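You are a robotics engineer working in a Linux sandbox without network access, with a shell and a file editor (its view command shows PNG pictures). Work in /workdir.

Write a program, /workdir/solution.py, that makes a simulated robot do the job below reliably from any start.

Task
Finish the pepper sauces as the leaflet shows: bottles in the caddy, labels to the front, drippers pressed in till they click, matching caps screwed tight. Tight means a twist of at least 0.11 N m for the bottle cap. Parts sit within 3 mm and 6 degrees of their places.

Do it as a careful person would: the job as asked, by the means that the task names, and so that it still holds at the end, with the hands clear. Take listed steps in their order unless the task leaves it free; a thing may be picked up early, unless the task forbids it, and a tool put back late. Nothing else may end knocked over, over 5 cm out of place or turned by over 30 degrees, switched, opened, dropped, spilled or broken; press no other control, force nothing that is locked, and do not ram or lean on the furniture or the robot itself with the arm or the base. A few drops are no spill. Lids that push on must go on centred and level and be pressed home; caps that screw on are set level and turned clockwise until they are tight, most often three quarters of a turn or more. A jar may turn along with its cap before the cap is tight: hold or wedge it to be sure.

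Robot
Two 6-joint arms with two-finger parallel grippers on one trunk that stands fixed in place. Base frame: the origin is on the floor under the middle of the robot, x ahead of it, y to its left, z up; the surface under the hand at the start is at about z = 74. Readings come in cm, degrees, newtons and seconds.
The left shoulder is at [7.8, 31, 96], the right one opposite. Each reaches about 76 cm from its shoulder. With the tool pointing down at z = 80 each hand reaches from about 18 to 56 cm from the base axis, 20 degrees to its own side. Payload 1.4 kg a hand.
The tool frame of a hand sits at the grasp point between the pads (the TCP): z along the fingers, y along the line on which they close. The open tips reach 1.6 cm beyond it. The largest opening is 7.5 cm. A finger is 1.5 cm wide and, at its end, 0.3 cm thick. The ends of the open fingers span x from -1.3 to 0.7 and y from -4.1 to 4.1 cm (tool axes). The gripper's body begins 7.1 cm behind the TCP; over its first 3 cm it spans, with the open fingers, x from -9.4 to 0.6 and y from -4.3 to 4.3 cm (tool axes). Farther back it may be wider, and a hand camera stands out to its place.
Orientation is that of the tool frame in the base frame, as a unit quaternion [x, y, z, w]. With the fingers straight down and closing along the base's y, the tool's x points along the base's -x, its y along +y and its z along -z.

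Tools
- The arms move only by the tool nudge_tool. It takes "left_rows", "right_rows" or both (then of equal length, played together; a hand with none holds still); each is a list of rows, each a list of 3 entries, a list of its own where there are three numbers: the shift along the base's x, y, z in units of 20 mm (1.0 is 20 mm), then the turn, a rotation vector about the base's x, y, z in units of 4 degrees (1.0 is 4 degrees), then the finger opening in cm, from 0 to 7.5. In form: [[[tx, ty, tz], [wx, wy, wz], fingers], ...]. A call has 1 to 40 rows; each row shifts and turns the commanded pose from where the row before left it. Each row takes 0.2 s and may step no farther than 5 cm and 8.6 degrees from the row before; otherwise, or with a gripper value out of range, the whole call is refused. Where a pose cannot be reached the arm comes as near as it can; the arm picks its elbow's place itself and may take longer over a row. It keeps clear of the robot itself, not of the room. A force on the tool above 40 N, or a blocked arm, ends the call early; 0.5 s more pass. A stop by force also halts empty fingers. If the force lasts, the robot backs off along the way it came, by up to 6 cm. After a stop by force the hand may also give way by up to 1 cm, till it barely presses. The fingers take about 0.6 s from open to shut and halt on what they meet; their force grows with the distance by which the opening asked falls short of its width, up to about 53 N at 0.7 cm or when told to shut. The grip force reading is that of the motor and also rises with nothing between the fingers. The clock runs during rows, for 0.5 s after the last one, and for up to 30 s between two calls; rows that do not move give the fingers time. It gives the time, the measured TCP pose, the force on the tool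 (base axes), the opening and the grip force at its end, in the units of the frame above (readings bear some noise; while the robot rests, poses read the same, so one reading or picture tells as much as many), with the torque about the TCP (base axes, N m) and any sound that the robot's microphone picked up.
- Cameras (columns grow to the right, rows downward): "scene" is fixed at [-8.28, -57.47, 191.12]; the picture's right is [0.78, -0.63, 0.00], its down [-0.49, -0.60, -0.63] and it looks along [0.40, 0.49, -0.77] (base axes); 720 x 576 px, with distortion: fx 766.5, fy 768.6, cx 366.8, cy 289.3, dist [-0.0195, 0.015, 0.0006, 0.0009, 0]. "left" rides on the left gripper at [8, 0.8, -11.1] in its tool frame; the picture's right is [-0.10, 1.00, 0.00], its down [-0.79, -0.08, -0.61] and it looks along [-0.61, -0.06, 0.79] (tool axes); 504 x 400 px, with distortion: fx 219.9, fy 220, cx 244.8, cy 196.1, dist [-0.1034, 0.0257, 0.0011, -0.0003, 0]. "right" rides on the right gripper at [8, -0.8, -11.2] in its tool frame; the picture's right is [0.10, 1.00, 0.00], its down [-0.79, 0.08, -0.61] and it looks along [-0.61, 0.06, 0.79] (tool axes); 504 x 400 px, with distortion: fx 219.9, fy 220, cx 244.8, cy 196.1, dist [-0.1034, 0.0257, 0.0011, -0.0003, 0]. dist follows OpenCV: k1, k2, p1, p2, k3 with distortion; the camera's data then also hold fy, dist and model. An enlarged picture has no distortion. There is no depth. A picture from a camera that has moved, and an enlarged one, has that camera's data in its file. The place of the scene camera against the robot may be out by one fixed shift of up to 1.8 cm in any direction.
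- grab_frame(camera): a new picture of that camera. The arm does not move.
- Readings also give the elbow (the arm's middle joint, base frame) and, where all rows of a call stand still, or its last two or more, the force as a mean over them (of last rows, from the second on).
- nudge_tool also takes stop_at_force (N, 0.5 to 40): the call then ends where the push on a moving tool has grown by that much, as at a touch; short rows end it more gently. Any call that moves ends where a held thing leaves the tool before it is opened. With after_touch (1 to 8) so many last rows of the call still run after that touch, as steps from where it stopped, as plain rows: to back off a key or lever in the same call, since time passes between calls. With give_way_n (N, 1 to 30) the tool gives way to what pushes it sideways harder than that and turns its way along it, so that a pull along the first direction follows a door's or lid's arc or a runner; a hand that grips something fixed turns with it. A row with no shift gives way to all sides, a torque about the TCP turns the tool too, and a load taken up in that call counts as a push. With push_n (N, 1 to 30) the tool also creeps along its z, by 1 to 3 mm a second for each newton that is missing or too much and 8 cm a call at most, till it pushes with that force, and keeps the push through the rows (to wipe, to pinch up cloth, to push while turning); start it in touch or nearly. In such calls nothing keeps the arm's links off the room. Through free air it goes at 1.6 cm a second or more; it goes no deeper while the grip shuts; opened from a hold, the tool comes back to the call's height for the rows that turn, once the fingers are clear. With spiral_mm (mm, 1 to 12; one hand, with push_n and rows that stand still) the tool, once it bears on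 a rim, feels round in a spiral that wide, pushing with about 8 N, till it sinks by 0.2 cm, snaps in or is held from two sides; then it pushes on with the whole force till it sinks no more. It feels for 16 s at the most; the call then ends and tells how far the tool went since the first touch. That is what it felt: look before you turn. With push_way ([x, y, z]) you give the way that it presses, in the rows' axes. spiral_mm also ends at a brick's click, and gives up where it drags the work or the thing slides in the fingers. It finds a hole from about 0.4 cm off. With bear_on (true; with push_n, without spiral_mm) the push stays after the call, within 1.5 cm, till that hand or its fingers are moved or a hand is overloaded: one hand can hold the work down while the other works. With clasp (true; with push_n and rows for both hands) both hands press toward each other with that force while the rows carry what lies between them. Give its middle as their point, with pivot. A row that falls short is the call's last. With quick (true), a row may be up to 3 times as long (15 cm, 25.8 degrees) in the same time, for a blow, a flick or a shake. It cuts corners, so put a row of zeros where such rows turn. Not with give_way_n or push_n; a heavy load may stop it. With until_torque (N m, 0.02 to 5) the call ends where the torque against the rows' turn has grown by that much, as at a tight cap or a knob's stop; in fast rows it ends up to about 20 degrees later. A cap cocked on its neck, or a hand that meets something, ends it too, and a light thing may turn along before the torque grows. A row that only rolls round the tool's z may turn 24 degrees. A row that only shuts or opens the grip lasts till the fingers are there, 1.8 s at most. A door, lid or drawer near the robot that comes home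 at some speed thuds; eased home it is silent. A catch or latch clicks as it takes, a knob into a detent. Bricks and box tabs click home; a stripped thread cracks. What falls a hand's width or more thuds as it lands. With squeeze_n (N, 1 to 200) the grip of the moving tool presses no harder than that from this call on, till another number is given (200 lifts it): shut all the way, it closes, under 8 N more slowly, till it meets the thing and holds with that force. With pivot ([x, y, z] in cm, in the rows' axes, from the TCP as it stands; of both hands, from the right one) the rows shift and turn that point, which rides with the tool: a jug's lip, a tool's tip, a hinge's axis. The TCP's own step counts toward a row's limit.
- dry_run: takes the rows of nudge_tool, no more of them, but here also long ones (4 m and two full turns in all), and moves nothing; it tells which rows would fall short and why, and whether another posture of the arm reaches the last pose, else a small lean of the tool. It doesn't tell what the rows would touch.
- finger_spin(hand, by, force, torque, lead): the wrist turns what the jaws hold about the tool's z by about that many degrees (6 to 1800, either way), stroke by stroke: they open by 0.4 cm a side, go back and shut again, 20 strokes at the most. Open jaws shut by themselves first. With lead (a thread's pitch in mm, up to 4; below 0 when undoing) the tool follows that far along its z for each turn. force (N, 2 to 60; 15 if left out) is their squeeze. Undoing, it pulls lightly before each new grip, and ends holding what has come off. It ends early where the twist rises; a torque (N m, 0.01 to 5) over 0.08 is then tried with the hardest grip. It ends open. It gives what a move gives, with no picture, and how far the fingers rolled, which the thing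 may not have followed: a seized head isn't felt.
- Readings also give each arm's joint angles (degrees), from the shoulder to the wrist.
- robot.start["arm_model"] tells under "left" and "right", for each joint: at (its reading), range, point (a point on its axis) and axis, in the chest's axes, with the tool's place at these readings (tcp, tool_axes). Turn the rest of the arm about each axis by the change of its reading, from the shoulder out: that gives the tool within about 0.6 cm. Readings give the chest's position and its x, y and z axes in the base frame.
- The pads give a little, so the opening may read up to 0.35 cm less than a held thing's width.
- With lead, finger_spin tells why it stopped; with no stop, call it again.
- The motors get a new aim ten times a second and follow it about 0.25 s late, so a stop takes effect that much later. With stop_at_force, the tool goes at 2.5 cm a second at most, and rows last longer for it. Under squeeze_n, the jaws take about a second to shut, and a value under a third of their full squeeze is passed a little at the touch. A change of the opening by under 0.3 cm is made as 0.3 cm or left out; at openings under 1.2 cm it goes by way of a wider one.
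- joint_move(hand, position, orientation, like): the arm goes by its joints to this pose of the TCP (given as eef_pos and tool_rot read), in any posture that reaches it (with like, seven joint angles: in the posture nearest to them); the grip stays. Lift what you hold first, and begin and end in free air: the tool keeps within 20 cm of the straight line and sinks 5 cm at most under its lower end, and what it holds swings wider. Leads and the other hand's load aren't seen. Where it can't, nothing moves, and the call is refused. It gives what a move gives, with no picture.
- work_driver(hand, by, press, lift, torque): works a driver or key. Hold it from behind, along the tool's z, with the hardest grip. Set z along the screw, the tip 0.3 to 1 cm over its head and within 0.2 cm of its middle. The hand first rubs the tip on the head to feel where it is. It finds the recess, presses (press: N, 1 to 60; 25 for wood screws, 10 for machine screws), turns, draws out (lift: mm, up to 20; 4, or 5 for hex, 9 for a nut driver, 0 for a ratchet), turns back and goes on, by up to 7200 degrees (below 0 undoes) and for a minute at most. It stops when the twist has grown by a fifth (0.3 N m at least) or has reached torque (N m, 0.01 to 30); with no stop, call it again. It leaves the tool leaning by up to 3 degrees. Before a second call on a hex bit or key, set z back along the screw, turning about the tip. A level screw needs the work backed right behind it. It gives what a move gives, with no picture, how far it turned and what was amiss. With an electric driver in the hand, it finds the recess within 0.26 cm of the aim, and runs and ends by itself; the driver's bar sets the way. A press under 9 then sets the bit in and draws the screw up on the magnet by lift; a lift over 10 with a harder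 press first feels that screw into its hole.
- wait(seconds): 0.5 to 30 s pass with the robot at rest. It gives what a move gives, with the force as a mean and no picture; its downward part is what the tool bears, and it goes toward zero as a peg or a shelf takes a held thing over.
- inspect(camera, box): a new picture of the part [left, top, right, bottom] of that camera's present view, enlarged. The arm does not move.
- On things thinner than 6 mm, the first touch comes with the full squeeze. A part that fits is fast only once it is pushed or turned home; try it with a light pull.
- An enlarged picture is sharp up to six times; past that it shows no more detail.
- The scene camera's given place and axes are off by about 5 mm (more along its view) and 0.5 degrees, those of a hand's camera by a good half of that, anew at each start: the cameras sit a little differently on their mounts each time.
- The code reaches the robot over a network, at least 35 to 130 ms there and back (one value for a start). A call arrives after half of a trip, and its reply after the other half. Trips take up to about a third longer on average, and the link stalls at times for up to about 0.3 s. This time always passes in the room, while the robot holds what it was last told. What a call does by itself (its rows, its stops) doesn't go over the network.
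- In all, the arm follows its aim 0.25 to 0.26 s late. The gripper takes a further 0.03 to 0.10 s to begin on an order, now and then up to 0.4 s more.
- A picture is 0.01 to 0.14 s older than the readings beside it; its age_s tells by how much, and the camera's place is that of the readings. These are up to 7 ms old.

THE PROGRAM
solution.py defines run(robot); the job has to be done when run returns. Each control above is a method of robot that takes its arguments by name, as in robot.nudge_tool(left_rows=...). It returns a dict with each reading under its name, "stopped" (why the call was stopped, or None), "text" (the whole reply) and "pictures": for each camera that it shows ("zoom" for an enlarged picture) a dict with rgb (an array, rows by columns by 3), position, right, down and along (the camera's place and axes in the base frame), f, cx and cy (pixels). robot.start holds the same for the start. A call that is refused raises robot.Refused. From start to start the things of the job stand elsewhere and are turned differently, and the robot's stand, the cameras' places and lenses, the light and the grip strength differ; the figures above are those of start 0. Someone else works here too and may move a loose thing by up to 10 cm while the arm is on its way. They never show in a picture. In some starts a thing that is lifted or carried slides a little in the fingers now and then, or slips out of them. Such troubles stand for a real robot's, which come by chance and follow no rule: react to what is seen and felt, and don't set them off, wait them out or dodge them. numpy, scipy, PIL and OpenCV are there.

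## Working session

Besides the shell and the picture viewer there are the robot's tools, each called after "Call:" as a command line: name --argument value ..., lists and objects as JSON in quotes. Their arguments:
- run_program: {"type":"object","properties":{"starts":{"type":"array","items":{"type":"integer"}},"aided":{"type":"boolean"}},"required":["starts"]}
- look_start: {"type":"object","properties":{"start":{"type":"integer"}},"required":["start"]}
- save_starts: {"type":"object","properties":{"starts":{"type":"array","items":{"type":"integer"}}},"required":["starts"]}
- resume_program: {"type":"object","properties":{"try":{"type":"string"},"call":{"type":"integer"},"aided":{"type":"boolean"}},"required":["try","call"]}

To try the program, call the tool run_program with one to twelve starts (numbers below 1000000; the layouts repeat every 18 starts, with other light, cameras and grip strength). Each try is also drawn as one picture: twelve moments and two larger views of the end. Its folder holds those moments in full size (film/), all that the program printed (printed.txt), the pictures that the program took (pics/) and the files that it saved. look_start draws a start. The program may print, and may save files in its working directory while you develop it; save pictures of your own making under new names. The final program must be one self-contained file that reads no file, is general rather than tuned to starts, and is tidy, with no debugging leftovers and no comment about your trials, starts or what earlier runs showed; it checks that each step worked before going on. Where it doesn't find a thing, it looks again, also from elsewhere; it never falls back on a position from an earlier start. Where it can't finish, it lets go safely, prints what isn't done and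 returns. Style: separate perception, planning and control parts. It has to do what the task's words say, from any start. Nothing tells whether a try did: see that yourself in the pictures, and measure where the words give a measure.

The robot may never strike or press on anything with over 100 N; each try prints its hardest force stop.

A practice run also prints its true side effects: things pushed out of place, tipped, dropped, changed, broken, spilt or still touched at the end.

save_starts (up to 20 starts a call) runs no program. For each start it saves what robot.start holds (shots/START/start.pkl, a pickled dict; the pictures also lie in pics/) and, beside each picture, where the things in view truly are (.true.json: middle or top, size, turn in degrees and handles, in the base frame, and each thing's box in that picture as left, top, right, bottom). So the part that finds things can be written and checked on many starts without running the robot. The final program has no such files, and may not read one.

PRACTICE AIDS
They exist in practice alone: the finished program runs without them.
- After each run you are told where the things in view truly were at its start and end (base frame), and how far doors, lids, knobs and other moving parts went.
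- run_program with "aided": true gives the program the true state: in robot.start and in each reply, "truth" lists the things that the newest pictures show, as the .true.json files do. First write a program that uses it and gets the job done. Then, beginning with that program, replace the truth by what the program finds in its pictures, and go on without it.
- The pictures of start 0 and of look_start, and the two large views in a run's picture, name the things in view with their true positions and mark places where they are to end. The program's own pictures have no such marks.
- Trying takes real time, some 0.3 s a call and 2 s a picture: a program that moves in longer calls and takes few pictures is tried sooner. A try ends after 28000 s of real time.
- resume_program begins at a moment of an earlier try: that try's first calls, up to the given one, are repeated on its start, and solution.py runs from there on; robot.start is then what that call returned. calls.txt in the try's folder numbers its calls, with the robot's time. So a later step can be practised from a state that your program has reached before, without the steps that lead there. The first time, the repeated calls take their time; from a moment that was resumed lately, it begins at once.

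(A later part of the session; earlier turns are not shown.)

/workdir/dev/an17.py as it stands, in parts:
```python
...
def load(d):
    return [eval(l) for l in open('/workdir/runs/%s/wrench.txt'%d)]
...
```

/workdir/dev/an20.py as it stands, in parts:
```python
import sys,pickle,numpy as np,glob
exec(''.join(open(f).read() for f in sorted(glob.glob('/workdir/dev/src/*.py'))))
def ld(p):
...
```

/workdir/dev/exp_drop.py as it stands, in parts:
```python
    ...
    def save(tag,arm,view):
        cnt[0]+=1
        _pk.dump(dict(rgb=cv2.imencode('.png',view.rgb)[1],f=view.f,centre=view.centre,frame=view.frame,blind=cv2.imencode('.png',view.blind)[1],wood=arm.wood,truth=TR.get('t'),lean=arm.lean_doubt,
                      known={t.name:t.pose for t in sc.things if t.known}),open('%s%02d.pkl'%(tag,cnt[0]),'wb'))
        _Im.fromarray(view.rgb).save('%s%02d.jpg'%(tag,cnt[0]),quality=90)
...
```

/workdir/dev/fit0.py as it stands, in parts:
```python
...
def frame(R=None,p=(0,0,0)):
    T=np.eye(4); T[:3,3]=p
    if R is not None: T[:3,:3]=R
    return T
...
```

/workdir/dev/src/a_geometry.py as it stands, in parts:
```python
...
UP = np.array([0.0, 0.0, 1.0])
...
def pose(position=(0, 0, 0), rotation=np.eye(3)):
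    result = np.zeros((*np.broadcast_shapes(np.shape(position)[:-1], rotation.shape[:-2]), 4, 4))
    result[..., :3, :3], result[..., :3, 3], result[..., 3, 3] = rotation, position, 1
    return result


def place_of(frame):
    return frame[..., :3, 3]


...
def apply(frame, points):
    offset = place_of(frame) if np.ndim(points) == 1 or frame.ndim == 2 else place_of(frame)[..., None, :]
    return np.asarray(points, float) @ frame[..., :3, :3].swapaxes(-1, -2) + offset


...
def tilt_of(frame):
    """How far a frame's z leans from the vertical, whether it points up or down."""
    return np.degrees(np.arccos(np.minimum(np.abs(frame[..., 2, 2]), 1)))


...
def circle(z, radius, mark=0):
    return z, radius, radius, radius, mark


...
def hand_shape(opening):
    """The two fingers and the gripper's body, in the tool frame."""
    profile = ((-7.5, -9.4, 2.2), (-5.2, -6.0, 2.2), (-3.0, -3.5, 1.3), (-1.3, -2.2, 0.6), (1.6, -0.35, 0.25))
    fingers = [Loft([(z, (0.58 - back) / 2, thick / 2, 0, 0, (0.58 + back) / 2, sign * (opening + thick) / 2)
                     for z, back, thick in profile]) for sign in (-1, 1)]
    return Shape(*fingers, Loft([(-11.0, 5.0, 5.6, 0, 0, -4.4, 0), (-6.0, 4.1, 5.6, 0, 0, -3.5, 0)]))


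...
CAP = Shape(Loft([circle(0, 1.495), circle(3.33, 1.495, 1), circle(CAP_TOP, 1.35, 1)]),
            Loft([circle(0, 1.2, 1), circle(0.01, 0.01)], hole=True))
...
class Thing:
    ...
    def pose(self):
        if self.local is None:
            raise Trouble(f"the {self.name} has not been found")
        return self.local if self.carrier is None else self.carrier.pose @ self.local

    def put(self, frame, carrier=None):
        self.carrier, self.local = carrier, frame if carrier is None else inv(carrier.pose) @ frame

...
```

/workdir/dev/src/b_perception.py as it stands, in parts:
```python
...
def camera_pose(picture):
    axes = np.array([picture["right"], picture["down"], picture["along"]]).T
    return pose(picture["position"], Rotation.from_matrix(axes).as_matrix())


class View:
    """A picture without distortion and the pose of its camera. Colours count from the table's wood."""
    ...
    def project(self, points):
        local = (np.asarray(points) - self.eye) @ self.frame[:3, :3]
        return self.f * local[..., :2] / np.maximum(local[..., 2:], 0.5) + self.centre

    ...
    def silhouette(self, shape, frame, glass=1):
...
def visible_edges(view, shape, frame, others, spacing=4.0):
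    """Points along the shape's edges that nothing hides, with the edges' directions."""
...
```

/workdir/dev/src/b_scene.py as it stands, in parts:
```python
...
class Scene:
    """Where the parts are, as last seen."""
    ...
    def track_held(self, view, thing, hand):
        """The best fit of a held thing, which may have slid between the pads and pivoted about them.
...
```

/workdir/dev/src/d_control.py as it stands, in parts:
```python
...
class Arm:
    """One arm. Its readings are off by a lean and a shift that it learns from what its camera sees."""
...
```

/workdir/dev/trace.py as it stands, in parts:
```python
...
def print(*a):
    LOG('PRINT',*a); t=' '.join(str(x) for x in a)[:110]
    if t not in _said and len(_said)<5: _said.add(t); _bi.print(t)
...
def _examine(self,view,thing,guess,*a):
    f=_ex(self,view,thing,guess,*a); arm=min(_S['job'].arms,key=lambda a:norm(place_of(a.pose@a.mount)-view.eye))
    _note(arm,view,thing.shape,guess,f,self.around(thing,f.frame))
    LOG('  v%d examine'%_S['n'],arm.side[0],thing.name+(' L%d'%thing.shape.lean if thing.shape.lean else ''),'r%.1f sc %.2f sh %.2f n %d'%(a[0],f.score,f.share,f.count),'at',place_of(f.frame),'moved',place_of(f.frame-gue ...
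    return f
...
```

View /workdir/runs/052_start199/film.png

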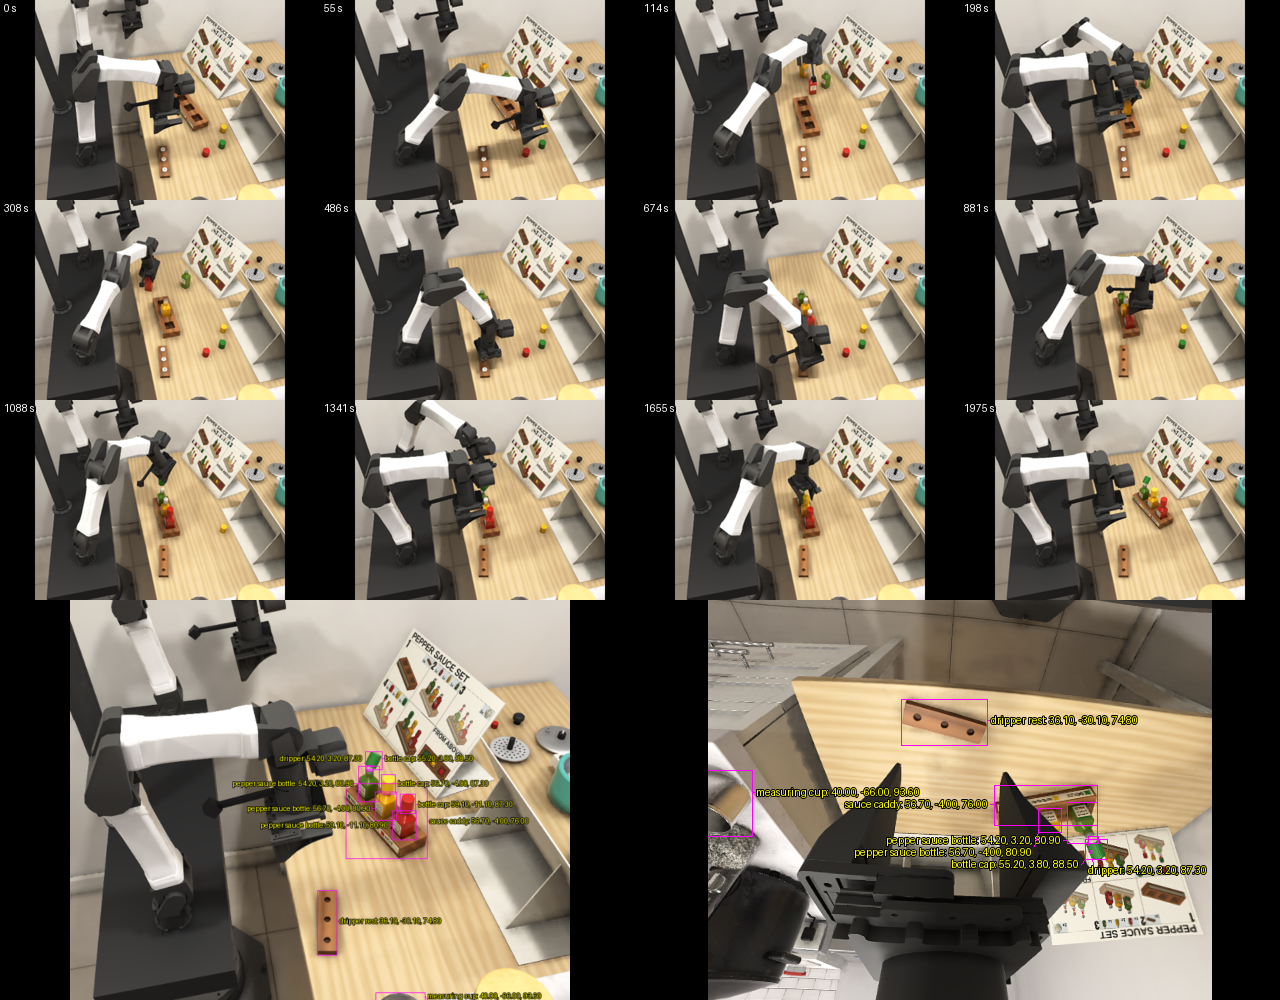

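```bash
cd /workdir/runs/052_start199; python3 -c "
from PIL import Image,ImageDraw
ns=(654,660,662,664,671,684,695,701,705,709,710,720)
S=Image.new('RGB',(4*380,3*300))
for k,n in enumerate(ns):
    i=Image.open('pics/%03d_zoom.png'%n).convert('RGB'); i.thumbnail((378,298)); ImageDraw.Draw(i).text((4,4),str(n),fill=(0,255,255)); S.paste(i,(k%4*380,k//4*300))
S.save('/tmp/a.png')"; sed -n 690,712p calls.txt | tr '\n' ';'
```

```text
690 1273.0 s inspect;691 1278.5 s nudge_tool;692 1280.2 s nudge_tool;693 1281.6 s nudge_tool;694 1281.7 s inspect;695 1283.5 s nudge_tool;696 1285.7 s nudge_tool;697 1287.2 s nudge_tool;698 1287.3 s inspect;699 1287.5 s inspect;700 1293.0 s nudge_tool;701 1293.1 s inspect;702 1293.2 s inspect;703 1296.4 s inspect;704 1303.1 s nudge_tool;705 1303.2 s inspect;706 1309.0 s nudge_tool;707 1310.7 s nudge_tool;708 1310.8 s inspect;709 1312.6 s nudge_tool;710 1314.9 s nudge_tool;711 1316.3 s nudge_tool;712 1316.5 s inspect;
```

View /tmp/a.png

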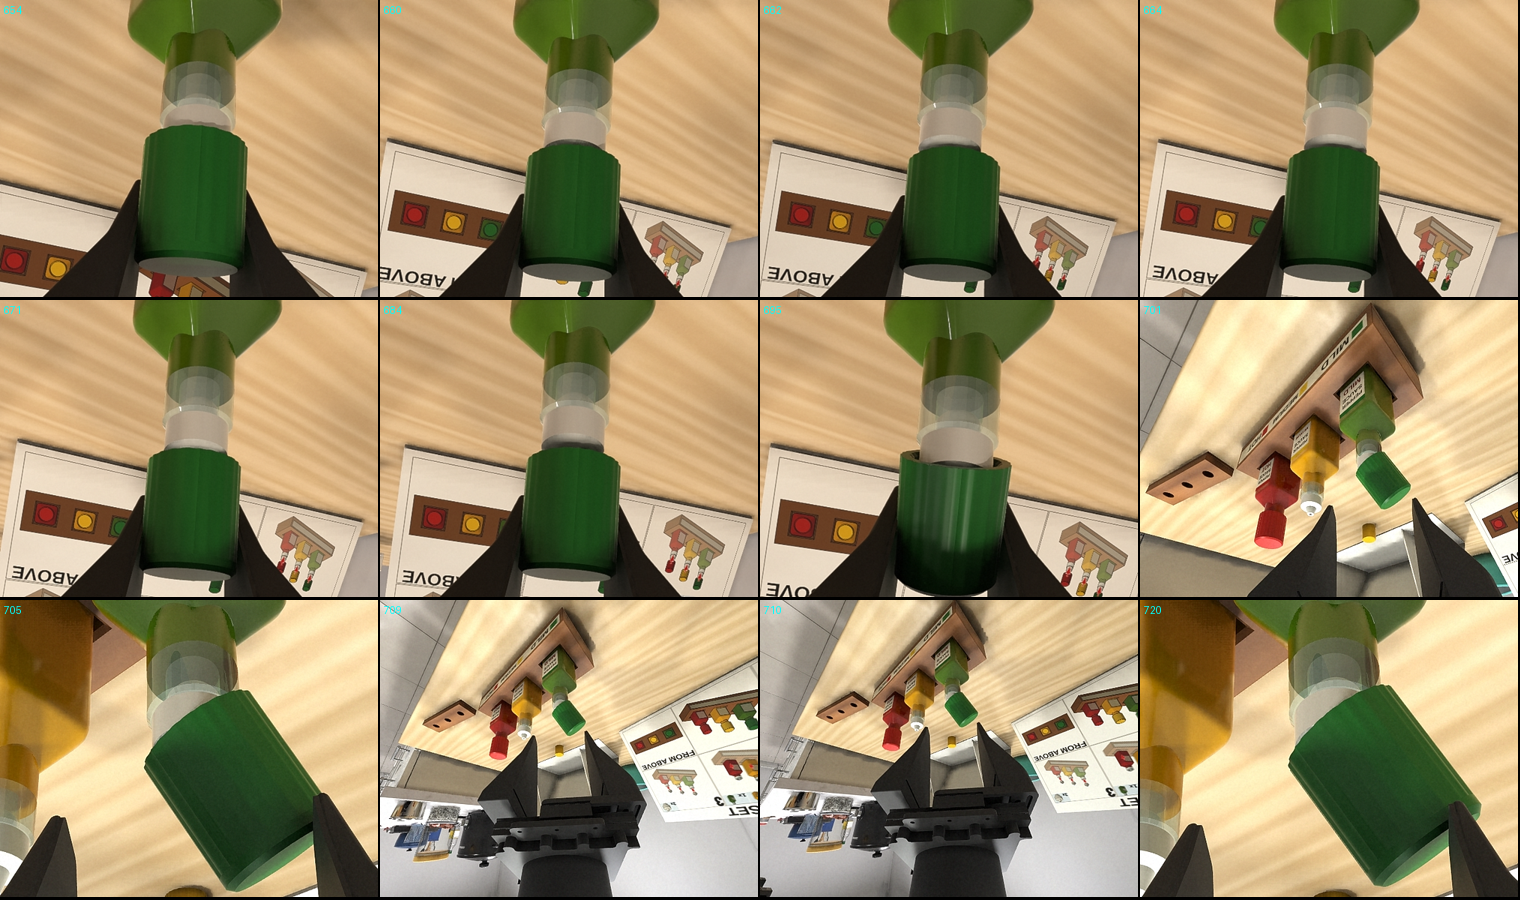

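```bash
cd /workdir/dev; cat > an22.py <<'EOF'
import sys,pickle,json,numpy as np,glob
exec(''.join(open(f).read() for f in sorted(glob.glob('/workdir/dev/src/*.py'))))
from PIL import Image
np.set_printoptions(precision=2,suppress=True)
st=pickle.load(open('/workdir/shots/1/start.pkl','rb'))
class R: start=st
arm=Arm(R,'right'); D='/workdir/runs/052_start199/pics/'
def view(n):
    j=json.load(open(D+'%03d_zoom.json'%n)); j['rgb']=np.array(Image.open(D+'%03d_zoom.png'%n).convert('RGB'))
    v=View(j,camera_pose(j)); hand=v.frame@inv(arm.mount)
    v.blind=cv2.dilate(v.silhouette(hand_shape(2.9),hand),np.ones((9,9),np.uint8)); return v,hand
class Hd: pose=None
sc=Scene(); cap=sc.caps['green']; h=Hd(); ims=[]
for n in (671,684,695):
    v,h.pose=view(n)
    if cap.local is None: cap.put(pose(place_of(h.pose)-2.3*UP),h)
    for it in range(2 if n==671 else 1):
        f=sc.track_held(v,cap,h.pose); print(n,'share %.2f n %d'%(f.share,f.count),place_of(f.frame),'tilt %.1f'%tilt_of(f.frame),'hand',place_of(h.pose),'%.1f'%tilt_of(h.pose)); cap.put(f.frame,h)
    im=v.rgb.copy()
    for p in v.project(apply(f.frame,visible_edges(v,CAP,f.frame,[])[0])): cv2.circle(im,(int(p[0]),int(p[1])),1,(0,255,255),-1)
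    ims.append(cv2.resize(im,(504,400)))
cv2.imwrite('/tmp/a.png',np.hstack(ims)[...,::-1])
EOF
python3 an22.py; grep -h "ENTERED" ../runs/0[345]*/log.txt | sed -E 's/.*ENTERED (green |red |yellow )?([a-z]+) (True|False).*tilt ([0-9.]+)/\2 \3 \4/' | python3 -c "
import sys,collections,numpy as np
D=collections.defaultdict(list)
for l in sys.stdin: a=l.split(); D[a[0],a[1]].append(float(a[2]))
for k,v in D.items(): print(k,len(v),np.percentile(v,[50,90,99]).round(1),sorted(v)[-6:])"
```

```text
671 share 0.99 n 132 [43.34  1.8  88.05] tilt 4.2 hand [43.7   2.13 90.38] 38.1
671 share 0.99 n 132 [43.34  1.8  88.05] tilt 4.3 hand [43.7   2.13 90.38] 38.1
684 share 0.99 n 135 [43.04  1.65 88.38] tilt 4.4 hand [43.44  1.95 90.71] 37.8
695 share 0.65 n 91 [43.17  1.82 87.31] tilt 28.2 hand [44.    2.35 89.11] 37.5
('bottle', 'True') 231 [2.4 3.6 4.9] [4.6, 4.6, 4.8, 4.9, 4.9, 5.8]
('bottle', 'False') 14 [1.6 3.9 4.8] [1.8, 2.4, 2.5, 3.1, 4.3, 4.9]
('dripper', 'True') 274 [2.  2.8 3.5] [3.3, 3.4, 3.4, 3.8, 3.9, 5.2]
('cap', 'True') 291 [0.8 2.7 6.6] [5.8, 5.8, 6.6, 6.6, 13.4, 13.4]
('cap', 'False') 22 [0.4 2.6 9.4] [1.2, 1.6, 2.0, 2.7, 2.8, 11.1]
('dripper', 'False') 27 [2.1 4.8 6. ] [3.6, 3.9, 4.7, 4.9, 5.1, 6.3]
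```

View /tmp/a.png

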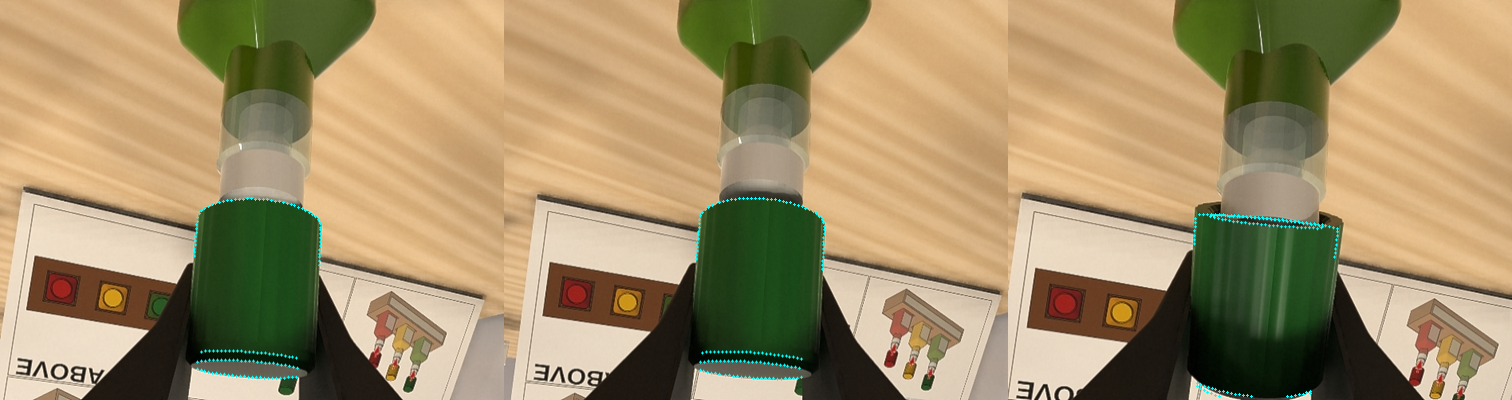

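```bash
cd /workdir && cmp solution.py dev/final_v2.py && echo same && wc -l solution.py && python3 -m py_compile solution.py && grep -nE "open\(|truth|pickle|imwrite|np\.save|start [0-9]|trial|TODO" solution.py | head; ls runs | tail -14
```

```text
same
2364 solution.py
051_start185
051_start190
052_start193
052_start194
052_start195
052_start196
052_start197
052_start198
052_start199
052_start200
052_start201
052_start202
052_start203
052_start204
```

View /workdir/runs/052_start203/film.png

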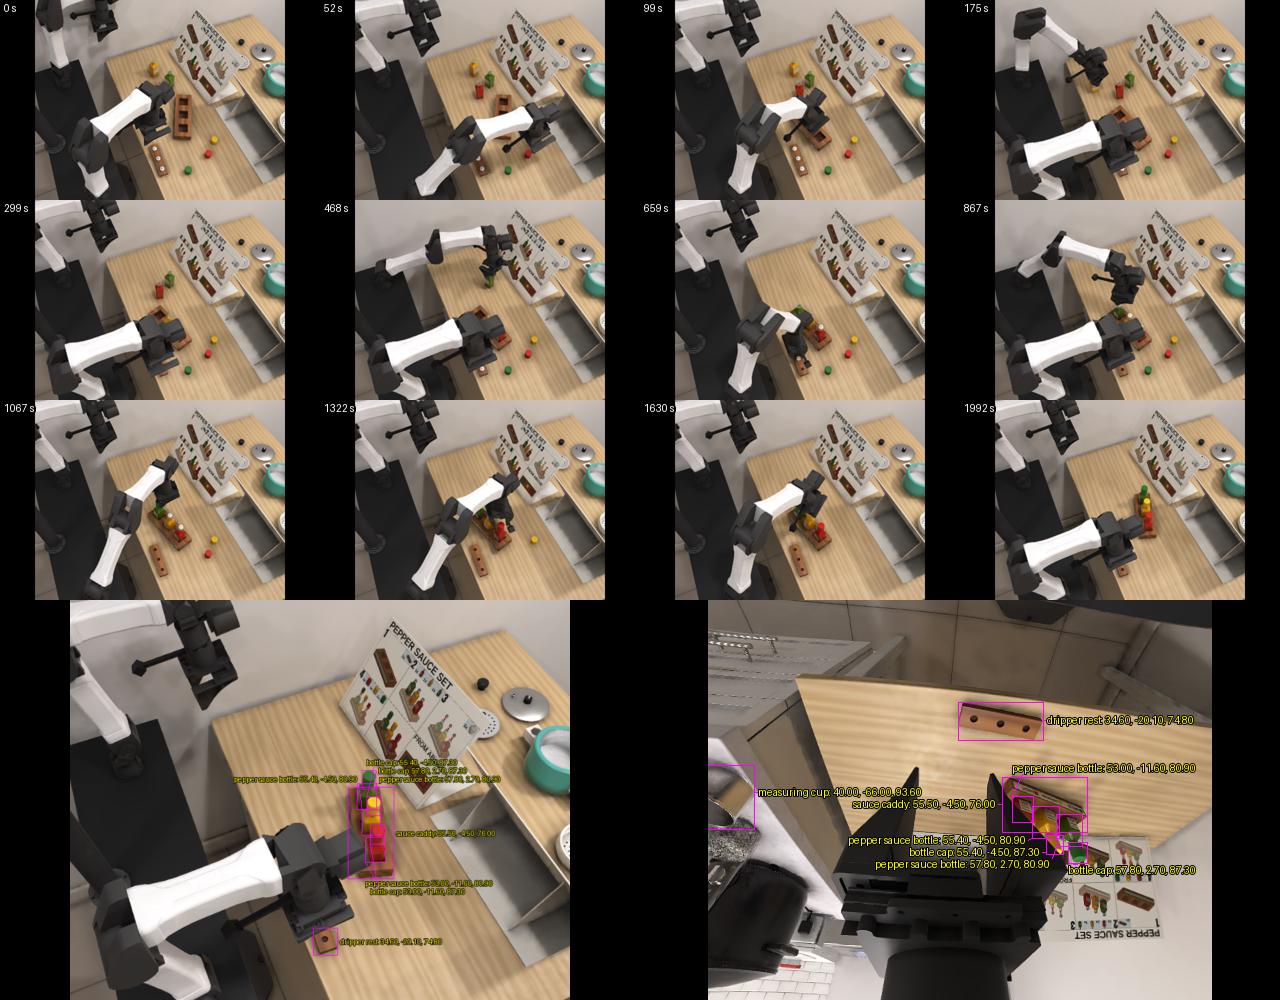

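```bash
cd /workdir/runs && ls 052_start203 && for d in 052_start*; do echo "== $d"; cut -c1-170 $d/printed.txt | sort | uniq -c | sort -rn | head -14; done | head -150
```

```text
calls.txt
film
film.png
pics
printed.txt
solution.py
== 052_start193
      1 The pepper sauces are finished.
      1 Starting over: the dripper rest has been moved
== 052_start194
      1 The pepper sauces are finished.
      1 Starting over: the fingers missed the dripper
      1 Starting over: the caddy has been moved
== 052_start195
      1 The pepper sauces are finished.
== 052_start196
      1 The pepper sauces are finished.
== 052_start197
      1 The pepper sauces are finished.
== 052_start198
      1 The pepper sauces are finished.
      1 Starting over: the red bottle slid in the fingers
      1 Starting over: the caddy is not where it was
== 052_start199
     12 Starting over: the caddy is not where it was
      1 Not done: screw the green cap tight
== 052_start200
      1 The pepper sauces are finished.
      1 Starting over: the left hand has met something
== 052_start201
      1 The pepper sauces are finished.
      1 Starting over: the left arm was stopped: stopped in row 4 (left hand): the held thing left the tool; the commanded pose is now the measured one
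== 052_start202
      1 The pepper sauces are finished.
== 052_start203
      2 Starting over: the caddy has been moved
      1 The pepper sauces are finished.
      1 Starting over: the green cap has been moved
== 052_start204
      1 The pepper sauces are finished.
      1 Starting over: the red bottle is not where it was
      1 Starting over: the green bottle stands elsewhere than planned for
      1 Starting over: the dripper rest is not where it was
```

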